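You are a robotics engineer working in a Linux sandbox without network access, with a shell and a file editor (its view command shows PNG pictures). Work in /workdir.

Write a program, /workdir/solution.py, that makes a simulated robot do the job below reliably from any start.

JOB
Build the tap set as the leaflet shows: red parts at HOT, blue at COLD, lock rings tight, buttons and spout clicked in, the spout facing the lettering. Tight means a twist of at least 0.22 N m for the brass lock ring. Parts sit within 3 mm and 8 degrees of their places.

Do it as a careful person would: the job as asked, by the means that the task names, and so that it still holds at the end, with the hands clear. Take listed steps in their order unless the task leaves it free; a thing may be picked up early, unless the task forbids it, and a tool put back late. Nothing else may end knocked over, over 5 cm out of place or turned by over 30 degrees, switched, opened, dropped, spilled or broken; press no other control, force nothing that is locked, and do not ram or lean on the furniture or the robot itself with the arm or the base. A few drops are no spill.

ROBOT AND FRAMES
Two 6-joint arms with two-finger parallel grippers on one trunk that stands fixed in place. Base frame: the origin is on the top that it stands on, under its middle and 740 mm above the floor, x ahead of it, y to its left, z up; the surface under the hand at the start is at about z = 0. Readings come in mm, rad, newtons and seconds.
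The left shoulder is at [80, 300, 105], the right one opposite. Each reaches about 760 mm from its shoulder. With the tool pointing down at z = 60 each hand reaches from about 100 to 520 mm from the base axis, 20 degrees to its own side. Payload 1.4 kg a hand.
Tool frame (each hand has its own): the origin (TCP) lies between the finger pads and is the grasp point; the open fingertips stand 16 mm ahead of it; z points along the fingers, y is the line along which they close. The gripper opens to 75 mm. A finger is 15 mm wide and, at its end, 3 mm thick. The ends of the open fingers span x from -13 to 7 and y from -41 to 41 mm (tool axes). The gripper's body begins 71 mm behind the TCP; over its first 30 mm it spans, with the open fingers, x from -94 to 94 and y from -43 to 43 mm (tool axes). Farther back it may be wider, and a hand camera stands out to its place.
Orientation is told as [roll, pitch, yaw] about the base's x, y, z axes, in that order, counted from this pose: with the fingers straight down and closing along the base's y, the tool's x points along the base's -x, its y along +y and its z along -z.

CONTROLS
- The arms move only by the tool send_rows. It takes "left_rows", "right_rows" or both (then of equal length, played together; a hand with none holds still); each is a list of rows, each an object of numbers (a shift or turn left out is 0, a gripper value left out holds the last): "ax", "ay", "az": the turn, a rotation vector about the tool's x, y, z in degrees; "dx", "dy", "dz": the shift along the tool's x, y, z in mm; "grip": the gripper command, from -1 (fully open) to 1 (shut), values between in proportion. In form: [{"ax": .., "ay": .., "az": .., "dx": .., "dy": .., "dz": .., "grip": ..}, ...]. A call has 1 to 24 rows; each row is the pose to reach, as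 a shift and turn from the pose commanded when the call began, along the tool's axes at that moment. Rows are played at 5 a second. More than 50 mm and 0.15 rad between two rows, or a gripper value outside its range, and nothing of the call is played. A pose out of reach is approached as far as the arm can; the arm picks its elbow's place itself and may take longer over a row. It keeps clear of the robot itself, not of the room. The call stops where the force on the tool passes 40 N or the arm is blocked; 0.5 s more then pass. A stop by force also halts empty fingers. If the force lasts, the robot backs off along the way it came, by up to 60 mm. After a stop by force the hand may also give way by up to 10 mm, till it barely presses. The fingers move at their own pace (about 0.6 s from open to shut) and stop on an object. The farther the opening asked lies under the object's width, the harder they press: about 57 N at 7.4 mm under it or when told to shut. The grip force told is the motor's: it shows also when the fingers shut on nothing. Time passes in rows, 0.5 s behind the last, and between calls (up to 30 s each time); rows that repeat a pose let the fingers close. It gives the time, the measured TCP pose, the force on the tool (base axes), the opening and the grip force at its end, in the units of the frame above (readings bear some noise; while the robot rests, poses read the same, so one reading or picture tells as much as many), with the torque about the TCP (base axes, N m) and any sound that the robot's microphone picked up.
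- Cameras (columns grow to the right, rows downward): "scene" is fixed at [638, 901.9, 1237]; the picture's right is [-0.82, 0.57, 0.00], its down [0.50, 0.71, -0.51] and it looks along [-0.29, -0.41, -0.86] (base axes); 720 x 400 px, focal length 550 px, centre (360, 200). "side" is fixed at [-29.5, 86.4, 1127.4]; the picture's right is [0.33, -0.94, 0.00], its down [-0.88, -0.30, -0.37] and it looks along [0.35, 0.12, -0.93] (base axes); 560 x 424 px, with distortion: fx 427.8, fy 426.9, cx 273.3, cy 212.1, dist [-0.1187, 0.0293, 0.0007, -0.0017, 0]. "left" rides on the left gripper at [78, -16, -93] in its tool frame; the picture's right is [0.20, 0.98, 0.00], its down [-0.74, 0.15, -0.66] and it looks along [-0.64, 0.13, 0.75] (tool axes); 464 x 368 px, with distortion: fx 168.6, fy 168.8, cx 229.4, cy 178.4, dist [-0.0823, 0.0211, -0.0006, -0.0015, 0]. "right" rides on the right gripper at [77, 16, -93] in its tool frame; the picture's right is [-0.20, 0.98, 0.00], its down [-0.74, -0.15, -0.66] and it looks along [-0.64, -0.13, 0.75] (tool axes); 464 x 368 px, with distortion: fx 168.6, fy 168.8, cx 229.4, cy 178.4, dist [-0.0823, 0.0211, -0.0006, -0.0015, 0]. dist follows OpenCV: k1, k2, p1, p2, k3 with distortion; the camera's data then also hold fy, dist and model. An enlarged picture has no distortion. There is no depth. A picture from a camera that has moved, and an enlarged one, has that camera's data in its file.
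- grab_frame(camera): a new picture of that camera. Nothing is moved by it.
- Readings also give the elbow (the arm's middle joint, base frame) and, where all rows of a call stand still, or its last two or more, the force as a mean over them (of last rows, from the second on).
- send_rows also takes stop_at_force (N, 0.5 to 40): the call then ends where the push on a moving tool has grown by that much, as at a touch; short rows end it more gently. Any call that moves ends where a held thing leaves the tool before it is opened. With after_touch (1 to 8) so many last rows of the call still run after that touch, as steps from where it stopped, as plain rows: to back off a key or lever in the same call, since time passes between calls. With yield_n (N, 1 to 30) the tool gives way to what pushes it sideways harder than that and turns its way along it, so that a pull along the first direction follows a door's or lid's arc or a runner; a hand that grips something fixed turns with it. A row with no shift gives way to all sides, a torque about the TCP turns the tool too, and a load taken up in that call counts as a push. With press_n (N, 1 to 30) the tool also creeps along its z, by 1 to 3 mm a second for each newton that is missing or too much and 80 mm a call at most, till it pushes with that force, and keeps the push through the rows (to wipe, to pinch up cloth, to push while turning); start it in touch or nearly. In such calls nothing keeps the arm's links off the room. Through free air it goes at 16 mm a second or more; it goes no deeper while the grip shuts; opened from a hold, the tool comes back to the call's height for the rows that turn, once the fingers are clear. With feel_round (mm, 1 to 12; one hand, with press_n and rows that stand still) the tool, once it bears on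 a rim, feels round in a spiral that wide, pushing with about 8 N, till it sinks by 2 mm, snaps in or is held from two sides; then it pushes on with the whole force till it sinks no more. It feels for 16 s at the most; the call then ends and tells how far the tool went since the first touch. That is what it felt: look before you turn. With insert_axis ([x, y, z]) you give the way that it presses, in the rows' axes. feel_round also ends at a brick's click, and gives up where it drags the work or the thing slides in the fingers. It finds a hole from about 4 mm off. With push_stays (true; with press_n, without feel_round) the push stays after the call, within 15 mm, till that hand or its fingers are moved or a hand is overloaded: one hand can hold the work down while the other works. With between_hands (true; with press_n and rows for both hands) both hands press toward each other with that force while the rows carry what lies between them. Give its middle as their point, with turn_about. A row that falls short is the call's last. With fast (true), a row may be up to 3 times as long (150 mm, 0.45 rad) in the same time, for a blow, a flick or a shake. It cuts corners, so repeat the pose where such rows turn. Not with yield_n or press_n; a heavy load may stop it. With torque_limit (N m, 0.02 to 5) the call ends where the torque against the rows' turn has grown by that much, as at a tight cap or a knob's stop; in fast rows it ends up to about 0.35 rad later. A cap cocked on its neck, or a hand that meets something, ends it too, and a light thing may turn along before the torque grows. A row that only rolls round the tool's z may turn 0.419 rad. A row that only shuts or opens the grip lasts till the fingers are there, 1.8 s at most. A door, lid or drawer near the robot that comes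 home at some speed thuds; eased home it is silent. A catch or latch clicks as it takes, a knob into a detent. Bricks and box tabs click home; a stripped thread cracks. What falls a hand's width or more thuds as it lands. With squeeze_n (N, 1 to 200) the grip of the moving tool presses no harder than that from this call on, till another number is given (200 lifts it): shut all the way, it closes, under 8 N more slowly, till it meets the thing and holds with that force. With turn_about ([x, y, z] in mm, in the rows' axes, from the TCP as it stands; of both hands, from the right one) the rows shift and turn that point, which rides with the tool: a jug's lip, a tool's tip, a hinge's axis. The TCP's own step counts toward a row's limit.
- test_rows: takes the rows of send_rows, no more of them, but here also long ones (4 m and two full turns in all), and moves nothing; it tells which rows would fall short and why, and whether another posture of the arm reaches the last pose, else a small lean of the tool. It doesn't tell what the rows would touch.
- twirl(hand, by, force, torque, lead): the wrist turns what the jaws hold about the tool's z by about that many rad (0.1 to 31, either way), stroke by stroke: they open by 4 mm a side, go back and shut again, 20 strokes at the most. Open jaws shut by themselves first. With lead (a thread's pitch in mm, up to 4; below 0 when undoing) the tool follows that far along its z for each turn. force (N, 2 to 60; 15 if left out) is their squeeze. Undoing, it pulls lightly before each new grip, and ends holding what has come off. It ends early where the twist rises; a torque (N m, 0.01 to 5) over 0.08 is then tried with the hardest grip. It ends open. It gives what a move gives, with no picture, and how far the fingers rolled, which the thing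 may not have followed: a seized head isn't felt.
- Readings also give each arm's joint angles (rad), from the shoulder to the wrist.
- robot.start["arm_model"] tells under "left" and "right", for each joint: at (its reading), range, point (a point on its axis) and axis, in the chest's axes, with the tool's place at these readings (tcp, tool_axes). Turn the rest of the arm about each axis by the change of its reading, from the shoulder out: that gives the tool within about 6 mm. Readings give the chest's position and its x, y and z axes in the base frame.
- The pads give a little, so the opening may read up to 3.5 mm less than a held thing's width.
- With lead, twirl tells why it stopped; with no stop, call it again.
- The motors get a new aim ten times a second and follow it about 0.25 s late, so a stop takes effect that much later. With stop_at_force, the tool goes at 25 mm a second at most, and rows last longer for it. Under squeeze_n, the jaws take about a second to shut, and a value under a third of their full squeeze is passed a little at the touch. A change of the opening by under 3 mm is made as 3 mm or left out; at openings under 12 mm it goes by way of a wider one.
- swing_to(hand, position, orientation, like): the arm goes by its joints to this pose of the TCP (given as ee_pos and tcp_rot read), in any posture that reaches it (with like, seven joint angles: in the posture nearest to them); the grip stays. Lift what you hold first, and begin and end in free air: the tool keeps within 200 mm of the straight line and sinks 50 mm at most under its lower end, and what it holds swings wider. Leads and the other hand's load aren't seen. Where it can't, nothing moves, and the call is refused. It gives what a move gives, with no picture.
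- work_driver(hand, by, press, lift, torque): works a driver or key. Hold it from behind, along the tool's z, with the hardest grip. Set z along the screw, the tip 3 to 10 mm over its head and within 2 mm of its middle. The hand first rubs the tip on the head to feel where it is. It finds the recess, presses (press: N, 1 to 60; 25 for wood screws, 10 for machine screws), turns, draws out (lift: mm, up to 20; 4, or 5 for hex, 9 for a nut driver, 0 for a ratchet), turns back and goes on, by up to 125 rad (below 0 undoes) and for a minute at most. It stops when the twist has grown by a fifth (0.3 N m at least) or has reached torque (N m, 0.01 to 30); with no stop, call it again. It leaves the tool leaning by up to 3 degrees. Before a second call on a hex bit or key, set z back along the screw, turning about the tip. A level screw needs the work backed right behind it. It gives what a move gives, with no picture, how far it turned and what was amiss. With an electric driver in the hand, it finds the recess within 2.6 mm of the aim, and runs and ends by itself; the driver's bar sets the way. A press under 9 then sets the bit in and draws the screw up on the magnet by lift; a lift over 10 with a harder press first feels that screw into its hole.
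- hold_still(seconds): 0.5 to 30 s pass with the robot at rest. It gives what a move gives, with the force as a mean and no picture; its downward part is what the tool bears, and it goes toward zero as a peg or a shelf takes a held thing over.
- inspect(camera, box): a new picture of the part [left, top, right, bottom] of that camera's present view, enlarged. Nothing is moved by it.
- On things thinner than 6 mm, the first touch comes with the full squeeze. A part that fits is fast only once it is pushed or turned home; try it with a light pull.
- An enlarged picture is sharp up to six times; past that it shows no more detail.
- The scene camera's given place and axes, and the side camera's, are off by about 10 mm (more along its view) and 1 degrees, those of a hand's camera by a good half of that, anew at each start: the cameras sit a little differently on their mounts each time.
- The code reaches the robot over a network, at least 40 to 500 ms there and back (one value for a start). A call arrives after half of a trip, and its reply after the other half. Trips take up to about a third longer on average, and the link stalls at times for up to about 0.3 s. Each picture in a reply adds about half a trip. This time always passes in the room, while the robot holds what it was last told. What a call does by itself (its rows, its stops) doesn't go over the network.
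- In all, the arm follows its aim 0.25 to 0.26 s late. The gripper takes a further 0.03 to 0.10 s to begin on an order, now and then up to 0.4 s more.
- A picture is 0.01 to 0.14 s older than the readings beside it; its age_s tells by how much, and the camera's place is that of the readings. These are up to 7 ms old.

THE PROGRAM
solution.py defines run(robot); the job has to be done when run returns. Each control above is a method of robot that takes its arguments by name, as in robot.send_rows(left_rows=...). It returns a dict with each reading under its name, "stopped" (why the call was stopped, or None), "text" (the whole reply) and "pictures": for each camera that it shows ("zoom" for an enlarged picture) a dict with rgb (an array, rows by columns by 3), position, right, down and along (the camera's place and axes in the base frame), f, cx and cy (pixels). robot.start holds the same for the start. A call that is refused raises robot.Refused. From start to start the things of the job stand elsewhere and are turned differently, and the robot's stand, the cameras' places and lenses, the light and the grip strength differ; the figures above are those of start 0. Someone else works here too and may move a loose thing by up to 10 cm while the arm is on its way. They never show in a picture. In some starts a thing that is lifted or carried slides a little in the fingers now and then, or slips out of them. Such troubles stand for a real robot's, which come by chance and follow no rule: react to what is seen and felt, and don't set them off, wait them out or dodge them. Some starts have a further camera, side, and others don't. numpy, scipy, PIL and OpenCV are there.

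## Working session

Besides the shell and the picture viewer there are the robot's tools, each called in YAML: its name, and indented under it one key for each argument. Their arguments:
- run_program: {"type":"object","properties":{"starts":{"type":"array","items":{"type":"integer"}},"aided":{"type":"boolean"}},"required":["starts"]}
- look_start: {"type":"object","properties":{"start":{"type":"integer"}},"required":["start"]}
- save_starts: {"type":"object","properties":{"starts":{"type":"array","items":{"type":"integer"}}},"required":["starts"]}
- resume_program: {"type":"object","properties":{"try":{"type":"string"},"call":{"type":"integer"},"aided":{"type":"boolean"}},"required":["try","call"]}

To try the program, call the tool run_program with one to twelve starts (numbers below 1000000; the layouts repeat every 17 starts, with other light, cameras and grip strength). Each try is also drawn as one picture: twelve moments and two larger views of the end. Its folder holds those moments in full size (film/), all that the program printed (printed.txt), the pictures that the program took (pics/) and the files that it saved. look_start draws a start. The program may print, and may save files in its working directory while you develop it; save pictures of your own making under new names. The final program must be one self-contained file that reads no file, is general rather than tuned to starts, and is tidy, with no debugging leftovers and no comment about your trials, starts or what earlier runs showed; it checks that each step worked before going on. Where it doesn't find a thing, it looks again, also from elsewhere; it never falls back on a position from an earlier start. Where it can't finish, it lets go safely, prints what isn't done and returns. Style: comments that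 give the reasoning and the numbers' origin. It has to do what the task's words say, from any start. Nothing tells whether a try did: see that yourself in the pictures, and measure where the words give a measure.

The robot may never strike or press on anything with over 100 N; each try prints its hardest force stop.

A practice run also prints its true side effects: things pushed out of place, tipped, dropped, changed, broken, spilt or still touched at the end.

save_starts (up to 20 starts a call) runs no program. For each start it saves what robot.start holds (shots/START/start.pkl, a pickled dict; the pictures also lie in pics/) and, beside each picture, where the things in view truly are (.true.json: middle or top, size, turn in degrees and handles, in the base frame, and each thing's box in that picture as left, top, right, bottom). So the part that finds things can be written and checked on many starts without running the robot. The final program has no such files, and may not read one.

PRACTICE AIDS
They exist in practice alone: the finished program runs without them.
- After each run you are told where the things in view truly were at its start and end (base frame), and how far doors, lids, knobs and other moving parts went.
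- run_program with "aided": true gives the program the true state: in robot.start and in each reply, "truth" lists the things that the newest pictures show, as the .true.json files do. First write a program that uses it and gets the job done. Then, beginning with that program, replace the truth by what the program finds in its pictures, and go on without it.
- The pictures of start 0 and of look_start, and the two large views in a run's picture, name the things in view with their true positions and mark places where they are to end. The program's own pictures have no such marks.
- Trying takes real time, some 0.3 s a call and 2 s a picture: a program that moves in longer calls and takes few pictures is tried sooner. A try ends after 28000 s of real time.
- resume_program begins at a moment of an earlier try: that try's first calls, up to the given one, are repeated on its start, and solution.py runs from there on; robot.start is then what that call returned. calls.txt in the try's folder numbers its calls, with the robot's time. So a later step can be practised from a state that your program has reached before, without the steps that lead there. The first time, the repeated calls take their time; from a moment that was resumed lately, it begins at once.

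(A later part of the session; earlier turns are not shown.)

```bash
cd /workdir && cat src/c_fit.py src/d_colour.py src/e_room.py src/f_calib.py
```

```text
# ----------------------------------------------------------------------------------------------
# Fitting a shape to the edges in pictures
# ----------------------------------------------------------------------------------------------

def slopes(view):
    """The picture's change along its columns and rows, in lightness and two colour channels."""
    if not hasattr(view, 'slopes'):
        lab = cv2.cvtColor(view.rgb.astype(np.float32) / 255, cv2.COLOR_RGB2Lab)
        lab = cv2.GaussianBlur(lab, (0, 0), 0.9)
        view.slopes = [cv2.Sobel(lab, cv2.CV_32F, dx, 1 - dx, ksize=3) / 8 for dx in (1, 0)]
        view.grain = np.median(norm(view.slopes[0][::3, ::3], axis=-1))
    return view.slopes


def sample(image, pixels):
    flat = pixels.reshape(-1, 1, 2).astype(np.float32)
    parts = [cv2.remap(image, flat[k:k + 30000], None, cv2.INTER_LINEAR) for k in range(0, len(flat), 30000)]
    return np.concatenate(parts).reshape(pixels.shape[:-1] + image.shape[2:])


def look_up(view, image, pixels, *layer):
    column, row = np.moveaxis(np.clip(np.round(pixels), 0, view.size - 1).astype(int), -1, 0)
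    return image[(*layer, row, column)]


def contrast(view, pixels, normals):
    """From 0 to 1: how clearly an edge with this normal runs through these pixels (None: through each)."""
    gx, gy = (g if pixels is None else sample(g, pixels) for g in slopes(view))
    nx, ny = normals[..., :1], normals[..., 1:]
    across, along = (np.sqrt(np.einsum('...i,...i', g, g)) for g in (gx * nx + gy * ny, gy * nx - gx * ny))
    clear = np.maximum(across - along - 1.5 * view.grain, 0)
    return clear / (clear + 2.0), across      # 2 Lab units a pixel: a weak but plain edge


def in_sight(view, points, others):
    """Which points lie in the picture and behind none of the others, given as (shape, pose)."""
    seen = view.inside(view.project(points))
    for shape, pose in others:
        back = inv(pose)
        seen[seen] = ~shape.hides(carry(back, view.eye), carry(back, points[seen]))
    return seen


def edge_normals(view, points, tangents):
    pixels = view.project(points)
    t = unit(view.project(points + 0.1 * tangents) - pixels)
    return pixels, np.stack([-t[..., 1], t[..., 0]], axis=-1)


class Marks:
    """A shape's edges as one view should show them, and the picture's edges near each of them."""

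    def __init__(self, shape, pose, view, reach, others=()):
        self.view = view
        spacing = max(2.5 / view.scale(carry(pose, shape.middle)), shape.radius / 45)
        numbers, along = shape.edges(carry(inv(pose), view.eye), spacing)
        seen = in_sight(view, carry(pose, shape.marks(numbers, along)[0]), others)
        self.numbers, self.along, self.spacing = numbers[seen], along[seen], spacing
        self.points, tangents = shape.marks(self.numbers, self.along)
        world = carry(pose, self.points)
        self.pixels, self.normals = edge_normals(view, world, tangents @ pose[:3, :3].T)
        self.scale = view.focal[0] / ((world - view.eye) @ view.pose[:3, 2])      # pixels a millimetre
        self.spread = np.hypot(reach * self.scale, 0.6)[:, None]
        self.offsets = self.strength = np.zeros((0, 1))
        if seen.any():
            span = min(3 * self.spread.max(), 40.0)
            steps = np.arange(-span, span, 0.7)
            clear, slope = contrast(view, self.pixels[:, None] + steps[:, None] * self.normals[:, None], self.normals[:, None])
            a, b, c = slope[:, :-2], slope[:, 1:-1], slope[:, 2:]
            self.offsets = steps[1:-1] + 0.7 * np.clip((a - c) / np.minimum(2 * (a - 2 * b + c), -1e-6), -0.5, 0.5)
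            self.strength = np.where((b > a) & (b >= c), clear[:, 1:-1], 0)

    def moves(self, pose, points=None):
        """How far each mark crosses its edge, in pixels, when the shape takes this pose."""
        world = carry(pose, self.points if points is None else points)
        return np.sum((self.view.project(world) - self.pixels) * self.normals, axis=-1)

    def match(self, moves):
        """For each mark the mean offset of the edges near it, and from 0 to 1 how sure that match is."""
        weights = self.strength * np.exp(-0.5 * ((self.offsets - moves[:, None]) / self.spread) ** 2)
        total = weights.sum(axis=1)
        return (weights * self.offsets).sum(axis=1) / (total + 1e-9), total / (total + 0.15)

    @property
    def weights(self):
        # Marks within some 3 mm share their errors: 0.1 mm of the shape and 0.4 pixels of the picture.
        return min(self.spacing / 3, 1) / ((0.1 * self.scale) ** 2 + 0.4 ** 2)


class Fit:
    """The pose in which a shape's edges lie on those of the pictures, near a guess.

    slack gives the guess's errors (3 mm and 3 degrees along the shape's own axes, or a 6 x 6 matrix of
    their inverse covariance); reaches the distances in mm over which edges are matched, pass by pass.
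    """

    def __init__(self, shape, guess, views, slack, reaches=(1.5, 0.8, 0.4, 0.2), others=(), past_hand=True):
        prior = np.diag(1 / np.square(slack)) if np.ndim(slack) == 1 else slack
        nudges = np.array([step(v) for v in 0.05 * np.eye(6)])
        self.pose = guess
        for reach in reaches:
            self.marks = [Marks(shape, self.pose, view, reach, [*others, *view.own() * past_hand]) for view in views]
            jacobians = [m.moves(self.pose @ nudges).T / 0.05 for m in self.marks]
            x, back = np.zeros(6), gap(self.pose, guess)
            for _ in range(6):
                self.information, pull, hits = np.zeros((6, 6)), prior @ back, []
                for m, J in zip(self.marks, jacobians):
                    offsets, sure = m.match(J @ x)
                    weighted = J.T * sure * m.weights
                    self.information += weighted @ J
                    pull += weighted @ offsets
                    hits.append(sure)
                x = np.linalg.solve(self.information + prior, pull)
            self.pose = self.pose @ step(x)
        hits = np.concatenate(hits)
        self.count, self.quality = len(hits), hits.sum() / (len(hits) + 5)
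        self.errors = np.sqrt(np.diag(inv(self.information + prior)))


def edge_scores(shape, pose, offsets, view, tolerance, others=()):
    """For each shift of the pose (mm, base axes): the mean contrast within a tolerance (mm) of its edges."""
    scale = view.scale(carry(pose, shape.middle))
    points, tangents = shape.marks(*shape.edges(carry(inv(pose), view.eye), max(3 / scale, shape.radius / 20)))
    seen = in_sight(view, carry(pose, points), others)
    points = carry(pose, points[seen])
    normals = edge_normals(view, points, tangents[seen] @ pose[:3, :3].T)[1]
    sectors = np.round(heading(normals) / 22.5).astype(int) % 8
    pixels = view.project(points + offsets[:, None])
    values = look_up(view, edge_maps(view, int(min(tolerance * scale, 12))), pixels, sectors) * view.inside(pixels)
    return values.sum(axis=1) / (len(points) + 5)


def best_fit(shape, guesses, offsets, view, slack, tolerance=0.8, others=(), tries=2):
    """The best of the fits that begin where the guesses, shifted by the offsets, meet the most edges."""
    found = []
    for guess in guesses:
        scores = edge_scores(shape, guess, offsets, view, tolerance, [*others, *view.own()])
        found.append((scores.max(), shift(*offsets[scores.argmax()]) @ guess))
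    reaches = tolerance * np.array([1.6, 1.0, 0.6])
    starts = sorted(found, key=lambda pair: -pair[0])[:tries]
    return max((Fit(shape, pose, [view], slack, (*reaches, 0.3, 0.2), others) for _, pose in starts), key=lambda fit: fit.quality)


def edge_maps(view, radius):
    """For eight directions of an edge, the best contrast within this many pixels."""
    maps = view.__dict__.setdefault('edge_maps', {})
    if 0 not in maps:
        normals = turn('z', np.arange(8) * 22.5)[:, :2, 0].astype(np.float32)
        maps[0] = np.array([contrast(view, None, normal)[0] for normal in normals])
    if radius not in maps:
        disc = cv2.getStructuringElement(cv2.MORPH_ELLIPSE, (2 * radius + 1,) * 2)
        maps[radius] = np.array([cv2.dilate(m, disc) for m in maps[0]])
    return maps[radius]


def grid(*spans):
    """All combinations of the values from -extent to extent, for each (extent, spacing)."""
    return np.array(list(itertools.product(*(np.arange(-(e // s), e // s + 1) * s for e, s in spans))), float)
# ----------------------------------------------------------------------------------------------
# Colours
# ----------------------------------------------------------------------------------------------

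def tones(view):
    """Warmth (red against blue), greenness and lightness of each pixel. As logarithms, shade has no
    effect on the first two."""
    if not hasattr(view, 'tones'):
        r, g, b = np.moveaxis(np.log(cv2.GaussianBlur(view.rgb.astype(np.float32), (0, 0), 0.8) + 8), -1, 0)
        view.tones = np.stack([r - b, g - (r + b) / 2, (r + g + b) / 3], axis=-1)
    return view.tones


def coloured(view, material):
    """The pixels that may show this material. Warmth and greenness are about 1.0 and -0.4 for red, -0.8
    and -0.1 for blue, 0.8 and 0.2 for brass, 0.4 and 0.14 for gold, and near 0 for the table and chrome."""
    warm, green, _ = np.moveaxis(tones(view), -1, 0)
    if material == RED:
        return (warm > 0.35) & (green < -0.14)
    if material == BLUE:
        return warm < -0.45
    if material in (BRASS, GOLD):
        return (warm > 0.22) & (green > 0.12 * warm)
    return (warm > 0.3) & (np.abs(green) < 0.15) if material == WOOD else np.abs(warm) < 0.35


def appearance(view, shape, pose, others):
    """How much of a shape's near side is in sight, and the share of the right colour on that one of its
    materials which has the least."""
    points, faces = shape.scatter(900)
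    eye, materials = carry(inv(pose), view.eye), shape.materials[faces]
    near = (np.sum(unit(eye - points) * shape.normals[faces], axis=1) > 0.3) & ~shape.hides(eye, points)
    points = carry(pose, points)
    seen = near & in_sight(view, points, others)
    pixels = view.project(points)
    picks = [(m, seen & (materials == m)) for m in set(materials)]
    shares = [look_up(view, coloured(view, m), pixels[pick]).mean() for m, pick in picks if pick.sum() > 4]
    return seen.sum() / near.sum(), min(shares, default=0.0)


def blobs(view, mask, z):
    """The patches of a mask: their middles (base frame) if they lie at height z, and their widths in mm."""
    count, labels, stats, middles = cv2.connectedComponentsWithStats(mask.astype(np.uint8))
    keep = (stats[:, cv2.CC_STAT_AREA] >= 6) & (np.arange(count) > 0)
    if not keep.any():
        return np.zeros((0, 3)), np.zeros(0)
    places = view.at_height(middles[keep], z)
    depth = (places - view.eye) @ view.pose[:3, 2]
    # Toward the picture's rim a pixel covers less of a thing than at its centre.
    areas = stats[keep, cv2.CC_STAT_AREA] * (depth / view.focal[0]) ** 2 * depth / norm(places - view.eye, axis=1)
    return places, np.sqrt(areas * 4 / np.pi)
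# ----------------------------------------------------------------------------------------------
# Room to move
# ----------------------------------------------------------------------------------------------

@functools.lru_cache(64)
def cloud(shape, spacing):
    return shape.scatter(int(shape.areas.sum() / spacing ** 2))[0]


def dense(shape, pose):
    return carry(pose, cloud(shape, 1.2 if shape.radius < 180 else 2.5))


@functools.lru_cache(64)
def hand_cloud(opening):
    """Points on the hand, densest at the fingertips, which come nearest to things."""
    corners = prism([*FINGER[:-1], (*FINGER[-2][:4], TIP)], DARK).skins[0][0][1:-1]
    rails = [np.linspace(a, b, n).reshape(-1, 3) for a, b, n in zip(corners[:-1], corners[1:], (2, 6, 7, 2))]
    tip = np.linspace(corners[-2:, :2].reshape(-1, 3), corners[-2:, :1:-1].reshape(-1, 3), 2).reshape(-1, 3)
    finger = np.vstack([*rails, tip, corners.mean(axis=1)]) + [0, opening / 2, 0]
    # The bulky parts count 4 mm larger than they are, since they are farther from what the camera measures.
    bulk = [shape.middle + (shape.high - shape.low + 8) / 2 * grid((1, 0.5), (1, 0.5), (1, 1)) for shape in (BODY, CAMERA, WRIST)]
    return np.vstack([finger, finger * [1, -1, 1], *bulk])


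class Heights:
    """The height of whatever stands at each place, for keeping clear of it."""

    CELL, CORNER, SIZE = 2.0, np.array([-300.0, -1100.0]), (650, 1100)

    def __init__(self, things):
        self.maps = {0: np.zeros(self.SIZE, np.float32)}
        for shape, pose in things:
            points = dense(shape, pose)
            np.maximum.at(self.maps[0], self.cells(points), points[:, 2].astype(np.float32))

    def cells(self, points):
        index = np.clip(((points[..., :2] - self.CORNER) / self.CELL).astype(int), 0, np.subtract(self.SIZE, 1))
        return index[..., 0], index[..., 1]

    def at(self, points, margin):
        """The greatest height within this margin of each point."""
        if margin not in self.maps:
            disc = cv2.getStructuringElement(cv2.MORPH_ELLIPSE, (2 * int(margin / self.CELL) + 1,) * 2)
            self.maps[margin] = cv2.dilate(self.maps[0], disc)
        return self.maps[margin][self.cells(points)]

    def clearance(self, poses, points, margin):
        """For each pose, how far the lowest of the points stays over what is within the margin."""
        placed = carry(poses, points)
        return np.min(placed[..., 2] - self.at(placed, margin), axis=-1)

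    def shows(self, eyes, points):
        """Whether nothing stands between each eye and each point."""
        ways = unit(eyes[..., None, :] - points)
        return np.all([self.at(p, 2) <= p[..., 2] + 2 for p in (points + ways * d for d in (8, 16, 28, 42, 60, 80, 110, 150))], axis=0)


class Cover:
    """What the known things hide in a view, in cells of 0.01 rad, with a rim of one cell for their errors."""

    def __init__(self, view, things):
        self.view, self.cell = view, view.focal[0] / 100
        self.depth = np.full((view.size[::-1] / self.cell).astype(int) + 1, 1e4, np.float32)
        points = np.vstack([dense(*thing) for thing in things])
        pixels = view.project(points)
        seen = view.inside(pixels, 0)
        np.minimum.at(self.depth, self.cells(pixels[seen]), norm(points[seen] - view.eye, axis=1).astype(np.float32))
        self.depth = cv2.erode(self.depth, np.ones((3, 3)))

    def cells(self, pixels):
        index = (np.clip(pixels, 0, self.view.size - 1) / self.cell).astype(int)
        return index[..., 1], index[..., 0]

    def shows(self, points, pixels):
        return self.view.inside(pixels) & (norm(points - self.view.eye, axis=-1) < self.depth[self.cells(pixels)] + 12)


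def plan_route(arm, goal, heights, points):
    """True poses from where the arm is to the goal that keep these points (tool axes) well clear."""
    a, b = arm.joints(arm.pose), arm.joints(goal)
    folded = arm.joints(arm.around(0, 200, 270, 35))
    # Two waypoints: each end drawn some way toward a high, folded posture, and a little at random.
    draws = np.random.default_rng(0).random((160, 2, 8))
    draws[0] = [0, 0.5, 0.5, 0.5, 0.5, 0.5, 0.5, 0.5]
    ends = np.array([a, b])
    vias = ends + draws[..., :1] * (folded - ends) * [0, 1, 1, 1, 0.7, 0] + (draws[..., 2:] - 0.5) * [20, 30, 30, 30, 0, 0] * draws[..., 1:2]
    knots = np.concatenate([np.tile(a, (len(vias), 1, 1)), np.clip(vias, *(arm.limits + [8, -8]).T), np.tile(b, (len(vias), 1, 1))], axis=1)
    knots[0, 1:3] = a, b
    shares = np.r_[0:1:5j, 1.1:1.9:9j, 2:3:5j]
    blend = np.maximum(1 - np.abs(shares[:, None] - np.arange(4)), 0)
    poses = arm.chain(blend @ knots)[0]
    lengths = norm(np.diff(carry(poses, [(0, 0, 0), (0, 0, -150)]), axis=1), axis=-1).mean(axis=-1)
    # The arm trails and cuts corners by up to 20 mm, and a part not yet seen may stand 76 mm high.
    placed = carry(poses, points)
    lack = sum(weight * np.maximum(level + 10 - placed[..., 2], 0).max(axis=-1)
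               for weight, level in ((1.0, heights.at(placed, 6)), (0.15, heights.at(placed, 24)), (0.03, 76.0)))
    costs = np.sum(lengths * (1 + (lack[:, 1:] + lack[:, :-1]) / 2), axis=1)
    best = arm.chain(knots[np.argmin(costs)])[0]
    return np.concatenate([arm.joint_way(A, B) for A, B in zip(best[:-1], best[1:])])
# ----------------------------------------------------------------------------------------------
# Calibration
# ----------------------------------------------------------------------------------------------

# Likely sizes of an arm's errors, in the order of Arm.set_errors: the camera's (from the robot's
# description), the motors' zeros (the wrist's are the largest), and the joints' give.
LIKELY_ERRORS = np.array([4, 4, 7, 0.6, 0.6, 0.6, 0.7, 0.4, 0.4, 3, 3, 3, 0.15, 0.15, 0.5, 0.7, 30, 30, 10, 0.7, 1.0])


def box_round(view, points, rim=12):
    """The smallest box of the picture's proportions that holds those of the points that are in view."""
    pixels = view.project(points)
    pixels = pixels[view.inside(pixels, -20)]
    if not len(pixels):
        raise Trouble('the place to look at is out of view')
    low, high = pixels.min(axis=0) - rim, pixels.max(axis=0) + rim
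    half = view.size / 2 * np.clip(np.max((high - low) / view.size), 1 / 6, 0.95)      # sharp up to six times
    middle = np.clip((low + high) / 2, half, view.size - half)
    return np.r_[middle - half, middle + half]


def zoom_on(arm, shape, pose, margin):
    corners = shape.middle + grid((1, 1), (1, 1), (1, 1)) * ((shape.high - shape.low) / 2 + margin)
    return arm.zoom(box_round(arm.lens(), carry(pose, corners), 2))


class Calibration:
    """Finds the arms' errors and the deck's place from sightings of the fingertips and of the deck."""

    def __init__(self, arms):
        self.arms, self.deck, self.fingers, self.sightings = arms, None, {}, []

    def see_fingers(self, arm):
        tips = fingers(round(arm.opening, 1), 4)
        view = arm.zoom(box_round(arm.lens(), carry(arm.pose, cloud(fingers(round(arm.opening, 1), 3), 3.0)), 25))
        offsets = grid((16, 2), (16, 2), (28, 4)) @ view.pose[:3, :3].T      # four times the likely error
        found = offsets[np.argmax(edge_scores(tips, view.hand, offsets, view, 1.2))]
        fit = Fit(tips, shift(*found) @ view.hand, [view], [4, 4, 4, 0.7, 0.7, 0.7], past_hand=False)
        if fit.quality < 0.55:
            return False
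        self.fingers[arm] = inv(view.pose) @ fit.pose
        self.solve()
        return True

    def add(self, view, fit):
        # Besides the fit's own error, the joints' play moves the deck by some 0.4 mm and 0.15 degrees.
        spread = inv(fit.information + 0.01 * np.eye(6)) * 4 + np.diag([0.4, 0.4, 0.4, 0.15, 0.15, 0.12]) ** 2
        self.sightings.append((view.arm, view.read, inv(view.pose) @ fit.pose, np.linalg.cholesky(inv(spread)).T))
        if self.deck is None:
            self.deck = shift(*fit.pose[:2, 3], DECK_HEIGHT) @ turn('z', heading(fit.pose[:, 0]))
        self.solve()

    def solve(self):
        def misfit(x):
            deck = shift(x[0], x[1], DECK_HEIGHT) @ turn('z', x[2])
            parts = []
            for arm, errors in zip(self.arms, x[3:].reshape(2, -1)):
                arm.set_errors(errors)
                # However the motors are off, the fingertips start within some millimetres of their reading.
                parts += [errors / LIKELY_ERRORS, gap(arm.first, arm.true_pose(arm.first))[:3] / 5]
                if arm in self.fingers:
                    parts.append(gap(arm.mount @ self.fingers[arm], np.eye(4)) / [0.3, 0.3, 0.3, 0.4, 0.4, 0.4])
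                own = [s[1:] for s in self.sightings if s[0] is arm]
                if own:
                    reads, seen, weights = map(np.array, zip(*own))
                    parts.append((weights @ gap(arm.true_pose(reads) @ arm.mount @ seen, deck)[..., None]).ravel())
            return np.concatenate(parts)

        place = np.zeros(3) if self.deck is None else np.r_[self.deck[:2, 3], heading(self.deck[:, 0])]
        self.result = least_squares(misfit, np.concatenate([place, *(arm.errors for arm in self.arms)]), loss='soft_l1', f_scale=2.0)
        x = self.result.x
        misfit(x)
        if self.sightings:
            self.deck = shift(x[0], x[1], DECK_HEIGHT) @ turn('z', x[2])
```

```bash
cd /workdir && cat src/f_search.py src/g_bench.py
```

```text
# ----------------------------------------------------------------------------------------------
# Telling things in pictures
# ----------------------------------------------------------------------------------------------

GOOD_FIT = 0.42      # the share of a shape's edges that a right fit finds is 0.5 to 0.8, a wrong one under 0.35
RANDOM = np.random.default_rng(0)


def climb(score, poses, about, spread):
    """The best poses, best first, that random steps lead to from these. The steps turn about a point of the
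    shape and shrink from the given spread; score(poses, size) is told their size, from 1 down."""
    scores = score(poses, 1.0)
    for kept, size in ((400, 1.0), (300, 0.8), (150, 0.6), (80, 0.45), (40, 0.3), (20, 0.2), (10, 0.12)):
        steps = RANDOM.normal(size=(kept, 6000 // kept, 6)) * spread * size
        steps[:, 0] = 0
        tried = poses[np.argsort(-scores)[:kept], None] @ shift(*about) @ step(steps) @ shift(*-np.array(about))
        scores = score(tried.reshape(-1, 4, 4), size).reshape(kept, -1)
        poses, scores = tried[np.arange(kept), scores.argmax(axis=1)], scores.max(axis=1)
    return poses[np.argsort(-scores)]


def deck_guesses(view):
    """Poses of the deck for any three brass patches that stand evenly in a row."""
    places, widths = blobs(view, coloured(view, BRASS) & (tones(view)[..., 0] > 0.6), DECK_HEIGHT + 7)
    places = places[(widths > 16) & (widths < 42) & (norm(places - view.eye, axis=1) < 600)]
    for (a, b), c, half in itertools.product(itertools.combinations(places, 2), places, (90, 270)):
        if abs(norm(a - b) - 2 * SEAT_PITCH) < 40 and norm(c - (a + b) / 2) < 12:
            yield shift(*((a + b + c) / 3 - 7 * UP)) @ turn('z', heading(b - a) + half)


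def find_leaflet(covers, deck):
    """The leaflet stands behind the deck and is much lighter than the table: its pose and that contrast,
    from pairs of points just inside and outside its foot and the lower parts of its sides."""
    x, slope = np.linspace(-195, 195, 14), np.array([0, 0.575, 0.818])
    pairs = [((u, -96.5, 0) + 9 * slope, (u, -106, 0)) for u in x]
    pairs += [((side * 201, -96.5, 0) + up * slope, (side * 219, -96.5, 0) + up * slope) for side in (-1, 1) for up in (15, 30, 45, 60, 75, 90)]

    def score(poses, size):
        points, total = carry(poses, np.reshape(pairs, (-1, 3))), 0
        for cover in covers:
            pixels = cover.view.project(points)
            light, seen = look_up(cover.view, tones(cover.view)[..., 2], pixels), cover.shows(points, pixels)
            total += np.mean(np.clip(light[:, ::2] - light[:, 1::2], -0.3, 0.3) * seen[:, ::2] * seen[:, 1::2], axis=1)
        return total / len(covers)

    x, y, yaw = RANDOM.uniform([140, -450, -130], [480, 450, -50], (30000, 3)).T
    best = climb(score, shift(deck[0, 3] + x, deck[1, 3] + y) @ turn('z', yaw), (0, -96.5, 0), [25, 5, 0, 0, 0, 2.5])[0]
    return best, score(best[None], 0)[0]


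TUBE = np.concatenate([shift(z=[5, 14, 34, 47, 60, 73]), along_spout(np.arange(5, 145, 19)), along_spout(SPOUT_ARC) @ shift(z=[4, 10])])
TUBE_RADII = np.r_[8.9, 8.9, [10.5] * 12, 12, 12]


def spouts_on(view, ray, count=50000):
    """Poses of the spout with some part of its tube on this ray, lying flat or leaning on something."""
    yaws, rolls = RANDOM.uniform(0, 360, (2, count))
    rolls = np.where(np.arange(count) % 3, rolls, rolls // 180 * 180 + RANDOM.normal(0, 8, count))
    poses = turn('z', yaws) @ turn('x', RANDOM.normal(90, 14, count)) @ turn('z', rolls)
    points = carry(poses, TUBE[:, :3, 3])
    anchors = points[np.arange(count), RANDOM.integers(len(TUBE), size=count)]
    heights = anchors[:, 2] - points[..., 2].min(axis=1) + 9 + RANDOM.exponential(4, count)
    return shift(*(view.on_ray(ray, heights) - anchors).T) @ poses


def spouts_in(holder, count=3000):
    """Poses of the spout standing in one of the block's three holes."""
    holes = shift(y=RANDOM.choice([-68, 0, 68], count), z=5) @ turn('z', RANDOM.uniform(0, 360, count))
    return holder @ holes @ step(RANDOM.normal(size=(count, 6)) * [3, 3, 1, 2, 2, 0])


def find_spout(cover, heights, poses, spread=1.0):
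    """The best poses of the spout near these, and the score of the first: edges along both sides of its
    tube, gold at both its ends, and none of it inside the table or another thing."""
    view = cover.view
    gold = coloured(view, GOLD).astype(np.float32)

    def score(poses, size):
        points = carry(poses, TUBE[:, :3, 3])
        scale = view.scale(np.median(points[:, 8], axis=0))
        sight = unit(points - view.eye)
        aside = np.cross(TUBE[:, :3, 2] @ np.swapaxes(poses[:, :3, :3], 1, 2), sight)
        one, other = (view.project(points + side * TUBE_RADII[:, None] * unit(aside)) for side in (1, -1))
        sectors, middles = np.round(heading(one - other) / 22.5).astype(int) % 8, (one + other) / 2
        maps, seen = edge_maps(view, int(min(3.5 * size * scale + 0.5, 12))), cover.shows(points, middles)
        a, b = look_up(view, maps, one, sectors), look_up(view, maps, other, sectors)
        colour = np.where(seen, look_up(view, cv2.GaussianBlur(gold, (0, 0), (2 + 3 * size) * scale), middles), 0.25)
        # Seen end-on, or with one leg behind the other, several places on the tube would claim the same pixels.
        edges = np.mean(np.where(seen, (a + b + np.minimum(a, b)) / 3, 0.15) * norm(aside, axis=-1), axis=1)
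        apart = np.clip(np.abs(np.sum(poses[:, :3, 1] * sight[:, 8], axis=1)) / 0.3, 0.5, 1)
        floors = heights.at(points, 0) * (np.arange(len(TUBE)) > 1)      # the spigot may stand in a hole
        free = points[..., 2] - floors - TUBE_RADII
        misplaced = 0.08 * np.clip(-free - 5, 0, 15).mean(axis=1) + 0.01 * np.maximum(free.min(axis=1) - 8, 0)
        return apart * (edges + 0.3 * colour[:, [0, 1, -2, -1]].mean(axis=1)) - 0.1 * colour[:, 3:-3].mean(axis=1) - misplaced

    poses = climb(score, poses, SPOUT.shape.middle, spread * np.array([4, 6, 4, 6, 4, 6]))
    return poses, score(poses[:1], 0.12)[0]


def refit_spout(cover, heights, guess, others):
    """The best fit of the spout within some 10 mm and 10 degrees of a guess."""
    about = shift(*SPOUT.shape.middle)
    poses = find_spout(cover, heights, guess @ about @ step(RANDOM.normal(size=(8000, 6)) * 5) @ inv(about), 0.6)[0]
    return max((Fit(SPOUT.shape, pose, [cover.view], [4] * 6, (2, 1.2, 0.7, 0.4), others) for pose in poses[:3]), key=lambda fit: fit.quality)


def find_resting(kind, rest, view, ray, level, others, span=21.0):
    """The best fit of a thing that rests in this way on a surface, with its middle near this ray."""
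    place = view.on_ray(ray, level + carry(rest, kind.shape.middle)[2])
    period = kind.period if abs(rest[2, 2]) > 0.99 else 360
    guesses = shift(*place[:2], level) @ turn('z', np.arange(0, period or 1, 6 if kind is BLOCK else 10)) @ rest
    stride = span / 14
    tilt = 1.0 if rest[2, 2] > 0.99 else 4.0
    return best_fit(kind.shape, guesses, grid((span, stride), (span, stride), (0, 1)), view, [3, 3, 3, tilt, tilt, 5], 0.8 * stride, others)
# ----------------------------------------------------------------------------------------------
# What is known of the table, and the choice of grips
# ----------------------------------------------------------------------------------------------

POLE = lathe([(0, 0), (55, 0), (55, 20), (35, 20), (35, 700), (0, 700)], DARK).moved(shift(x=10))
FOOT = block(-45, 45, -102, 102, 0, 20, DARK) + lathe([(0, 20), (48, 20), (48, 150), (0, 150)], DARK)
PARKED_ARM = block(-130, 270, -60, 60, 0, 480, DARK)
HOVER, LIFT = 45.0, 35.0      # mm: where a part is looked at before the grip, and how far it is raised after it


def parked(arm):
    return arm.around(0, 190, 260, 30)


def raised(arm, tools):
    """The poses after lifting: straight up, and also back where the arm is at full stretch."""
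    up = shift(z=LIFT) @ tools
    return np.where((arm.room(up) > 3)[..., None, None], up, up @ shift(z=-30))


class Bench:
    def __init__(self, robot):
        self.link = Link(robot)
        self.arms = [Arm(self.link, name) for name in ('left', 'right')]
        self.main = self.deck = None      # the arm nearer to the deck fits all parts; the other passes it the far ones
        self.things = []

    def other(self, arm):
        return self.arms[arm is self.arms[0]]

    def standing(self, without=None):
        """All that stands on the table, as (shape, pose)."""
        loads = [arm.load for arm in self.arms]
        found = [(POLE, np.eye(4))] + [(FOOT, shift(*arm.base[:2])) for arm in self.arms]
        found += [(thing.shape, thing.pose) for thing in self.things if thing is not without and thing not in loads]
        return found + [(DECK, self.deck)] * (self.deck is not None)

    def heights(self, arm, without=None):
        """What this arm has to keep clear of; that includes the other arm, parked."""
        return Heights(self.standing(without) + [(PARKED_ARM, shift(*self.other(arm).base[:2]))])

    def pose_costs(self, arm, tools, openings, heights, backs=(0,)):
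        """A cost for each pose of the tool, about in degrees of lean; infinite where it cannot be taken.
        Each must also be free when drawn back along the fingers by the given distances."""
        costs = angle(tools[:, :3, 2], -UP)
        openings = np.broadcast_to(openings, len(tools))
        for back in backs:
            left = np.flatnonzero(np.isfinite(costs))
            if len(left):
                room = arm.room(tools[left] @ shift(z=-back))
                costs[left] += np.where(room > 3, np.maximum(15 - room, 0) / len(backs), np.inf)
        for back, opening in itertools.product(backs, np.unique(openings)):
            left = np.flatnonzero(np.isfinite(costs) & (openings == opening))
            for part in np.array_split(left, len(left) // 1000 + 1):
                points = carry(tools[part] @ shift(z=-back), hand_cloud(opening))
                lack = [np.max(heights.at(points, margin) - points[..., 2], axis=-1) for margin in (2, 6, 14)]
                costs[part] += np.where(lack[0] < -0.8, 3 * np.clip(lack[1] + 2.5, 0, 10) + np.clip(lack[2], 0, 10), np.inf)
        left = np.flatnonzero(np.isfinite(costs))
        if len(left):
            costs[left] += 0.15 * np.abs(arm.joints(tools[left])[:, 5])      # the wrist rolled no more than needed
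        return costs

    def grip_costs(self, arm, thing):
        """The cost of each of a thing's grips, where the thing is now."""
        grips, widths, costs = thing.kind.grips
        tools = thing.pose @ grips
        costs = np.where(tools[:, 2, 2] < -0.5, costs, np.inf)
        left = np.flatnonzero(np.isfinite(costs))
        openings = np.array([opening_for(width) for width in widths[left]])
        costs[left] += self.pose_costs(arm, tools[left], openings, self.heights(arm, thing), (0, HOVER / 2, HOVER))
        left = np.flatnonzero(np.isfinite(costs))
        if len(left):
            costs[left] += np.where(arm.room(raised(arm, tools[left])) > 3, 0, np.inf)
        return costs

    def seat_costs(self, kind, y, grips, opening, heights):
        """For each grip and each turn of the part on its seat, the cost of fitting it."""
        frames = self.deck @ shift(y=y) @ kind.turns
        tools = (frames @ grips[:, None]).reshape(-1, 4, 4)
        costs = self.pose_costs(self.main, shift(z=kind.home) @ tools, opening, heights, (0, 25))
        left = np.flatnonzero(np.isfinite(costs))
        if len(left):
            room = self.main.room(shift(z=kind.over) @ tools[left])
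            costs[left] += np.where(room > 3, np.maximum(10 - room, 0), np.inf)
        return costs.reshape(len(grips), -1)

    def direct_grip(self, thing, y):
        """The number of the best grip with which the main arm can both take a part and fit it, or None."""
        costs = self.grip_costs(self.main, thing)
        grips, widths, _ = thing.kind.grips
        order = np.argsort(costs)[:np.isfinite(costs).sum()]
        heights, best = self.heights(self.main, thing), (np.inf, None)
        for first in range(0, len(order), 40):
            chosen = order[first:first + 40]
            if costs[chosen[0]] > best[0] - 10:
                break
            totals = costs[chosen] + 0.7 * self.seat_costs(thing.kind, y, grips[chosen], opening_for(widths.max()), heights).min(axis=1)
            if totals.min() < best[0]:
                best = totals.min(), chosen[totals.argmin()]
        return best[1]

    def awkwardness(self, kind, poses):
        """How badly a part would lie for the main arm. Best is upright and 330 mm from its base; a part on
        its side should point its underside away, since the fingers lean that way to turn it upright."""
        away = carry(poses, kind.shape.middle[None])[:, 0, :2] - self.main.base[:2]
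        tilt = angle(poses[:, :3, 2], UP)
        askew = np.abs(wrap(heading(-poses[:, :3, 2]) - heading(away))) * np.sin(np.radians(tilt))
        return 3 * tilt + 0.4 * np.abs(norm(away, axis=-1) - 330) + 0.6 * askew

    def resting_place(self, arm, thing, grips, costs):
        """The best of many free places on the table at which the arm can set a part down with one of these
        grips: its cost, the number of the grip and the part's pose."""
        kind, count, heights = thing.kind, 12000, self.heights(arm, thing)
        middle = (self.main.base[1] if arm is self.main else 0.0) * 0.7
        places = shift(RANDOM.uniform(130, 480, count), RANDOM.uniform(-330, 330, count) + middle)
        poses = places @ turn('z', RANDOM.uniform(0, 360, count)) @ np.array(kind.rests)[RANDOM.integers(len(kind.rests), size=count)]
        chosen = RANDOM.integers(len(grips), size=count)
        outline = carry(poses, cloud(kind.shape, kind.shape.radius / 3))
        free = np.flatnonzero((heights.at(outline, 24).max(axis=-1) == 0) & ((poses @ grips[chosen])[:, 2, 2] < -0.5))
        if not len(free):
            return np.inf, None, None
        poses, chosen, outline = poses[free], chosen[free], outline[free]
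        opening = opening_for(kind.grips[1].max())
        totals = costs[chosen] + self.pose_costs(arm, poses @ grips[chosen], opening, heights, (0, HOVER)) + self.awkwardness(kind, poses)
        totals += np.where(arm.room(shift(z=LIFT) @ poses @ grips[chosen]) > 3, 0, np.inf)
        totals += 0.6 * np.minimum(heights.at(outline, 60).max(axis=-1), 60)      # room for the next grip
        return totals.min(), chosen[totals.argmin()], poses[totals.argmin()]

    def better_place(self, thing):
        """A move that leaves a part lying better for the main arm: the arm, the grip's number and the pose."""
        best = (np.inf,)
        for arm in self.arms:
            costs = self.grip_costs(arm, thing)
            order = np.argsort(costs)[:min(np.isfinite(costs).sum(), 400)]
            if len(order):
                cost, number, pose = self.resting_place(arm, thing, thing.kind.grips[0][order], costs[order])
                if cost < best[0]:
                    best = cost, arm, order[number], pose
        if not np.isfinite(best[0]):
            raise Trouble('neither hand can take the %s where it lies' % thing.kind.name)
        return best[1:]
```

```bash
cd /workdir && cat src/h_find.py
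```

```text
# ----------------------------------------------------------------------------------------------
# Finding things
# ----------------------------------------------------------------------------------------------

COUNTS = {BLOCK: 1, SPOUT: 1, RED_VALVE: 1, BLUE_VALVE: 1, RING: 2, BELL: 2, HANDLE: 2, RED_BUTTON: 1, BLUE_BUTTON: 1, COLLAR: 1}


class Finder(Bench):

    def travel(self, arm, goal):
        """Take the hand, with its load, to a pose; the other arm gets out of the way first."""
        other = self.other(arm)
        if norm(gap(other.pose, parked(other))[:3]) > 30:
            self.route(other, parked(other))
        self.route(arm, goal)

    def route(self, arm, goal):
        points = hand_cloud(round(arm.opening))[::3]
        if arm.load:
            points = np.vstack([points, carry(arm.held, cloud(arm.load.shape, arm.load.shape.radius / 4))])
        arm.sag *= 0.5 ** (norm(gap(arm.pose, goal)[:3]) / 150)      # the sag differs from place to place
        arm.follow(plan_route(arm, goal, self.heights(arm), points), 3)

    # -- the beginning

    def begin(self):
        """Raise the hands, find the deck and the leaflet, and calibrate both arms on the deck."""
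        calibration = Calibration(self.arms)
        for arm in self.arms:
            arm.follow(line(arm.pose, shift(z=45) @ arm.pose @ turn('y', -10)), 0)
            for facing, lean in ((0, 30), (-20, 45), (-40, 20)):      # dark things behind the fingers can hide them
                arm.follow(arm.joint_way(arm.pose, arm.around(facing, 230, 230, lean)), 3)
                if calibration.see_fingers(arm):
                    break
            else:
                raise Trouble('the %s camera does not show its fingers' % arm.name)
        self.find_deck(calibration)
        self.main = min(self.arms, key=lambda arm: norm(arm.base - calibration.deck[:3, 3]))
        main, helper = self.main, self.other(self.main)
        # These poses spread the joints over the range in which the work is done; the hand stays over the deck.
        for x, y, z, lean, spin, aside in ((-70, 0, 170, 25, 0, 0), (-40, -80, 125, 15, 35, 0), (-50, 80, 125, 15, -35, 10),
                                           (-90, 0, 115, 0, 0, -12), (-20, 0, 150, 30, -30, -15), (-20, 60, 140, 25, 40, 15),
                                           (-60, -60, 110, 8, -20, 15), (-10, 0, 110, 15, 0, 0)):
            point = carry(calibration.deck, [x, y, z])
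            self.see_deck(calibration, main, tool_at(point, heading(point - main.base) + spin, lean) @ turn('x', aside))
        self.see_leaflet()
        for arm in (main, helper):
            for _ in range(5):
                self.see_deck(calibration, arm, self.new_posture(calibration, arm))
        self.log('deck', self.deck[:3, 3], heading(self.deck[:3, 0]), *(arm.errors for arm in self.arms))

    def new_posture(self, calibration, arm):
        """A pose that shows the deck well, with the joints as unlike those of the earlier sightings as may be."""
        poses, seen = self.lookouts(arm, carry(self.deck, grid((45, 45), (130, 65), (0, 1)) + 3 * UP))
        earlier = arm.joints(np.array([arm.first] + [read for owner, read, *_ in calibration.sightings if owner is arm]))
        novelty = norm((arm.joints(poses)[:, None] - earlier) * [1.5, 1, 1, 1, 1, 0.4], axis=-1).min(axis=1)
        return poses[np.argmax(novelty * np.minimum(seen.mean(axis=1), 0.6) ** 2)]

    def find_deck(self, calibration):
        for (facing, reach, z, lean), arm in itertools.product(((0, 230, 230, 30), (-25, 230, 230, 30), (0, 180, 180, 12), (-45, 200, 200, 20)), self.arms):
            arm.follow(arm.joint_way(arm.pose, arm.around(facing, reach, z, lean)), 3)
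            view = arm.look()
            # Before the calibration, the camera's place is known to some 10 mm and 3 degrees.
            fits = [Fit(DECK, guess, [view], [10, 10, 10, 3, 3, 3], (5, 4, 3, 2, 1, 0.5, 0.3)) for guess in deck_guesses(view)]
            fits = [fit for fit in fits if fit.quality > 0.6 and fit.pose[0, 0] > 0]      # the lettering is on the near side
            arm.follow(arm.joint_way(arm.pose, parked(arm)), 0)
            if fits:
                calibration.add(view, max(fits, key=lambda fit: fit.quality))
                self.deck = calibration.deck
                return
        raise Trouble('the deck is not found')

    def see_deck(self, calibration, arm, pose):
        """Add a sighting of the deck from this pose, each half of it in a picture of its own."""
        if arm.room(pose) < 3:
            return
        self.travel(arm, pose)
        points = cloud(DECK, 10.0)
        halves = [carry(self.deck, points[side * points[:, 1] > -10]) for side in (1, -1)]
        views = [arm.zoom(box_round(arm.lens(), half)) for half in halves if arm.lens().inside(arm.lens().project(half)).any()]
        if views:
            # An arm's first sighting may be off by 4 degrees of its wrist, so it begins with a search.
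            guess = self.deck
            if not any(sighting[0] is arm for sighting in calibration.sightings):
                offsets = grid((48, 3), (48, 3), (0, 1)) @ views[0].pose[:3, :3].T
                guess = shift(*offsets[sum(edge_scores(DECK, guess, offsets, view, 4.0, view.own()) for view in views).argmax()]) @ guess
            fit = Fit(DECK, guess, views, [5, 5, 5, 2, 2, 2], (4, 2, 1, 0.5, 0.3, 0.2))
            self.note('deck', Thing(Kind('deck', DECK, 0), self.deck), views[0], fit)
            if fit.quality > GOOD_FIT:
                calibration.add(views[0], fit)
                self.deck = calibration.deck

    def see_leaflet(self):
        arm, covers = self.main, []
        for turned in (20, -20, 0, 40, -40):
            facing = heading(self.deck[:3, 3] - arm.base) * arm.side + turned
            arm.follow(arm.joint_way(arm.pose, arm.around(facing, 250, 220, 25)), 3)
            covers.append(self.cover(arm.look()))
            if len(covers) > 1:
                pose, contrast = find_leaflet(covers, self.deck)
                self.log('leaflet', pose[:3, 3], heading(pose[:3, 0]), contrast)
                if contrast > 0.15:
                    break
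        self.things.append(Thing(LEAFLET, pose))

    # -- the search

    def cover(self, view, without=None):
        return Cover(view, self.standing(without) + view.own()[:1] + [limb for arm in self.arms for limb in arm.limbs()])

    def missing(self):
        return [kind for kind, count in COUNTS.items() if sum(thing.kind is kind for thing in self.things) < count]

    def within_reach(self, points):
        """The part of the table that is searched: round the main arm, and up to the other arm's foot."""
        near = [norm(points[..., :2] - arm.base[:2], axis=-1) < 660 for arm in self.arms]
        return (near[0] | near[1]) & (points[..., 0] > -45) & (points[..., 1] * self.main.side > -345) & (points[..., 1] * self.main.side < 790)

    def search(self, looks, near=None):
        """Look round till nothing is missing, each time from where most is seen of what is least known.
        A thing that was lost is first looked for near its last place, and also on the deck and the block."""
        spots = grid((700, 30), (900, 30), (0, 1))
        spots = spots[self.within_reach(spots)]
        spots = np.vstack([spots + 8 * UP, spots + 120 * UP])
        wanted = (spots[:, 2] < 50) * (1.0 if near is None else 0.02 + closeness(spots, near, 90))
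        for _ in range(looks):
            if not self.missing():
                return
            choices = [(arm, *self.lookouts(arm, spots)) for arm in self.arms]
            gains = [seen @ wanted * (1.0 if arm is self.main else 0.7) for arm, _, seen in choices]
            k = int(gains[1].max() > gains[0].max())
            arm, poses, seen = choices[k]
            self.travel(arm, poses[gains[k].argmax()])
            wanted *= 1 - 0.8 * seen[gains[k].argmax()]
            for place in self.scan(arm, [0.0] if near is None else [0.0, DECK_HEIGHT, BLOCK.shape.high[2]]):
                wanted += 0.3 * closeness(spots, place, 45)

    def lookouts(self, arm, spots):
        """Many safe poses for looking, and for each how well it shows each spot, from 0 to 1."""
        heights = self.heights(arm)
        # The helping arm is not swung outward, where the table ends. Unseen things may stand 140 mm high.
        poses = arm.around(*RANDOM.uniform([-70, 130, 150, 5, -110], [110 if arm is self.main else 5, 420, 300, 45, 110], (1000, 5)).T)
        poses = poses[arm.room(poses) > 6]
        hands = carry(poses, hand_cloud(75)[::3])
        poses = poses[np.min(hands[..., 2] - np.maximum(heights.at(hands, 24) + 25, 155), axis=1) > 0]
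        cameras = poses @ arm.mount
        x, y, z = np.moveaxis(carry(inv(cameras), spots), -1, 0)
        far = np.sqrt(x * x + y * y + z * z)
        seen = (np.abs(x) < 1.1 * z) & (y < -0.03 * z) & (y > -0.85 * z)      # the half of the picture that is free of the fingers
        seen = seen * np.clip((620 - far) / 250, 0, 1) * np.clip((cameras[:, 2, 3:] / far - 0.42) / 0.3, 0, 1)
        return poses, seen * heights.shows(cameras[:, :3, 3], spots)

    def scan(self, arm, levels):
        """Look closely at all that is neither known nor bare in this arm's view of the surfaces at these
        levels. Returns the places of coloured patches that remain unexplained."""
        view, riddles = arm.look(), []
        self.note('scan', view, None, None)
        if BLOCK in self.missing():
            self.see_block(arm, view)
        for holder in [thing for thing in self.things if thing.kind is BLOCK]:
            self.see_spout(arm, view, spouts_in(holder.pose), 0.4)
        for level in levels:
            ground, bare = self.bare(view, level)
            odd = oddities(view, bare) * bare if bare.sum() > 100 else np.zeros(1)
            for _ in range(20):
                strength = cv2.GaussianBlur(odd, (0, 0), 3.0)
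                if strength.max() < 0.2 or not self.missing():
                    break
                at = np.unravel_index(strength.argmax(), strength.shape)
                if self.identify(arm, view, unit(ground[at] - view.eye), level):
                    odd *= self.bare(view, level)[1]
                elif np.abs(tones(view)[at][0]) > 0.3:
                    riddles.append(ground[at])
                odd *= norm(ground - ground[at], axis=-1) > 28
        return riddles

    def bare(self, view, level):
        """Each pixel's place at this level, and whether nothing but a surface there is expected in it."""
        pixels = np.moveaxis(np.indices(view.size[::-1])[::-1], 0, -1).astype(float)
        ground = view.at_height(pixels, level)
        steep = (norm(ground - view.eye, axis=-1) < 2.3 * (view.eye[2] - level)) & (pixels[..., 1] < view.centre[1] + 25)
        flat = np.abs(Heights(self.standing()).at(ground, 2) - level) < 3
        return ground, steep & flat & self.within_reach(ground) & self.cover(view).shows(ground, pixels)

    def see_block(self, arm, wide):
        places, widths = blobs(wide, coloured(wide, WOOD) & self.bare(wide, 0.0)[1], 20.0)
        if len(widths) and widths.max() > 70:
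            place = places[widths.argmax()]
            view = arm.zoom(box_round(wide, place + grid((115, 115), (115, 115), (0, 1)), 0))
            self.accept(view, [(BLOCK, find_resting(BLOCK, BLOCK.rests[0], view, unit(place - view.eye), 0.0, self.near(place), 42.0))], 0.0)

    def see_spout(self, arm, wide, poses, spread=1.0):
        if SPOUT not in self.missing():
            return False
        heights = Heights(self.standing())
        poses, score = find_spout(self.cover(wide), heights, poses, spread)
        self.log('spout score', score)
        if score < 0.4 or not wide.inside(wide.project(carry(poses[0], SPOUT.shape.middle))):
            return False
        view = zoom_on(arm, SPOUT.shape, poses[0], 15)
        return self.accept(view, [(SPOUT, refit_spout(self.cover(view), heights, poses[0], self.near(poses[0, :3, 3])))], None)

    def near(self, place, without=None):
        return [(shape, pose) for shape, pose in self.standing(without) if norm(carry(pose, shape.middle) - place) < shape.radius + 150]

    def identify(self, arm, wide, ray, level):
        """Find out which of the missing things lies on this ray, if any."""
        place = wide.on_ray(ray, level + 15)
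        view, others = arm.zoom(box_round(wide, place + grid((45, 45), (45, 45), (30, 30)), 0)), self.near(place)
        self.note('seed', view, (ray, level, [k.name for k in self.missing()]), None)
        close = np.zeros(view.size[::-1], np.uint8)
        cv2.circle(close, view.project(place).astype(int), int(42 * view.scale(place)), 1, -1)
        shown = {m for m in (RED, BLUE, BRASS, GOLD, CHROME) if np.sum(coloured(view, m) * close) > 15 * view.scale(place) ** 2}
        kinds = [kind for kind in self.missing() if kind is not SPOUT and shown >= set(kind.shape.materials)]
        return (self.accept(view, [(kind, find_resting(kind, kind.rests[0], view, ray, level, others)) for kind in kinds], level)
                or self.see_spout(arm, wide, spouts_on(wide, ray))
                or self.accept(view, [(kind, find_resting(kind, rest, view, ray, level, others)) for kind in kinds for rest in kind.rests[1:]], level))

    def accept(self, view, fits, level):
        """Add the best of these (kind, fit) to the known things, if most of it is in sight and both its edges
        and its colours are right. The large things have to fit better, as more chance edges lie about them."""
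        for kind, fit in sorted(fits, key=lambda pair: -pair[1].quality):
            share, colours = appearance(view, kind.shape, fit.pose, self.near(fit.pose[:3, 3]) + view.own())
            self.note('try', Thing(kind, fit.pose), view, fit, colours, share)
            if fit.quality > GOOD_FIT + 0.13 * (kind in (SPOUT, BLOCK)) and colours > 0.35 and share > 0.7:
                self.things.append(Thing(kind, fit.pose if level is None else kind.seen_resting(fit.pose, view.eye, level)))
                self.log('FOUND', kind.name, self.things[-1].middle)
                return True
        return False

    def update(self, thing, seen):
        thing.pose = thing.kind.grounded(seen)

    def note(self, *values): pass

    def log(self, *values): pass


def closeness(spots, place, reach):
    return np.exp(-0.5 * (norm(spots[:, :2] - place[:2], axis=1) / reach) ** 2)


def oddities(view, bare):
    """From 0 to 1, how much each pixel differs from the bare surface round it. Chrome shows by its
    highlights only, and shadows, which are darker but keep their tint, do not count."""
    levels = tones(view) - np.median(tones(view)[bare], axis=0)
    levels[~bare] = 0
    around = cv2.medianBlur(np.clip(levels[..., 2] * 80 + 128, 0, 255).astype(np.uint8), 51) / 80 - 1.6
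    odd = np.maximum(np.hypot(levels[..., 0], 1.5 * levels[..., 1]) - 0.15, levels[..., 2] - around - 0.12)
    return np.clip(odd / 0.2, 0, 1).astype(np.float32)
```

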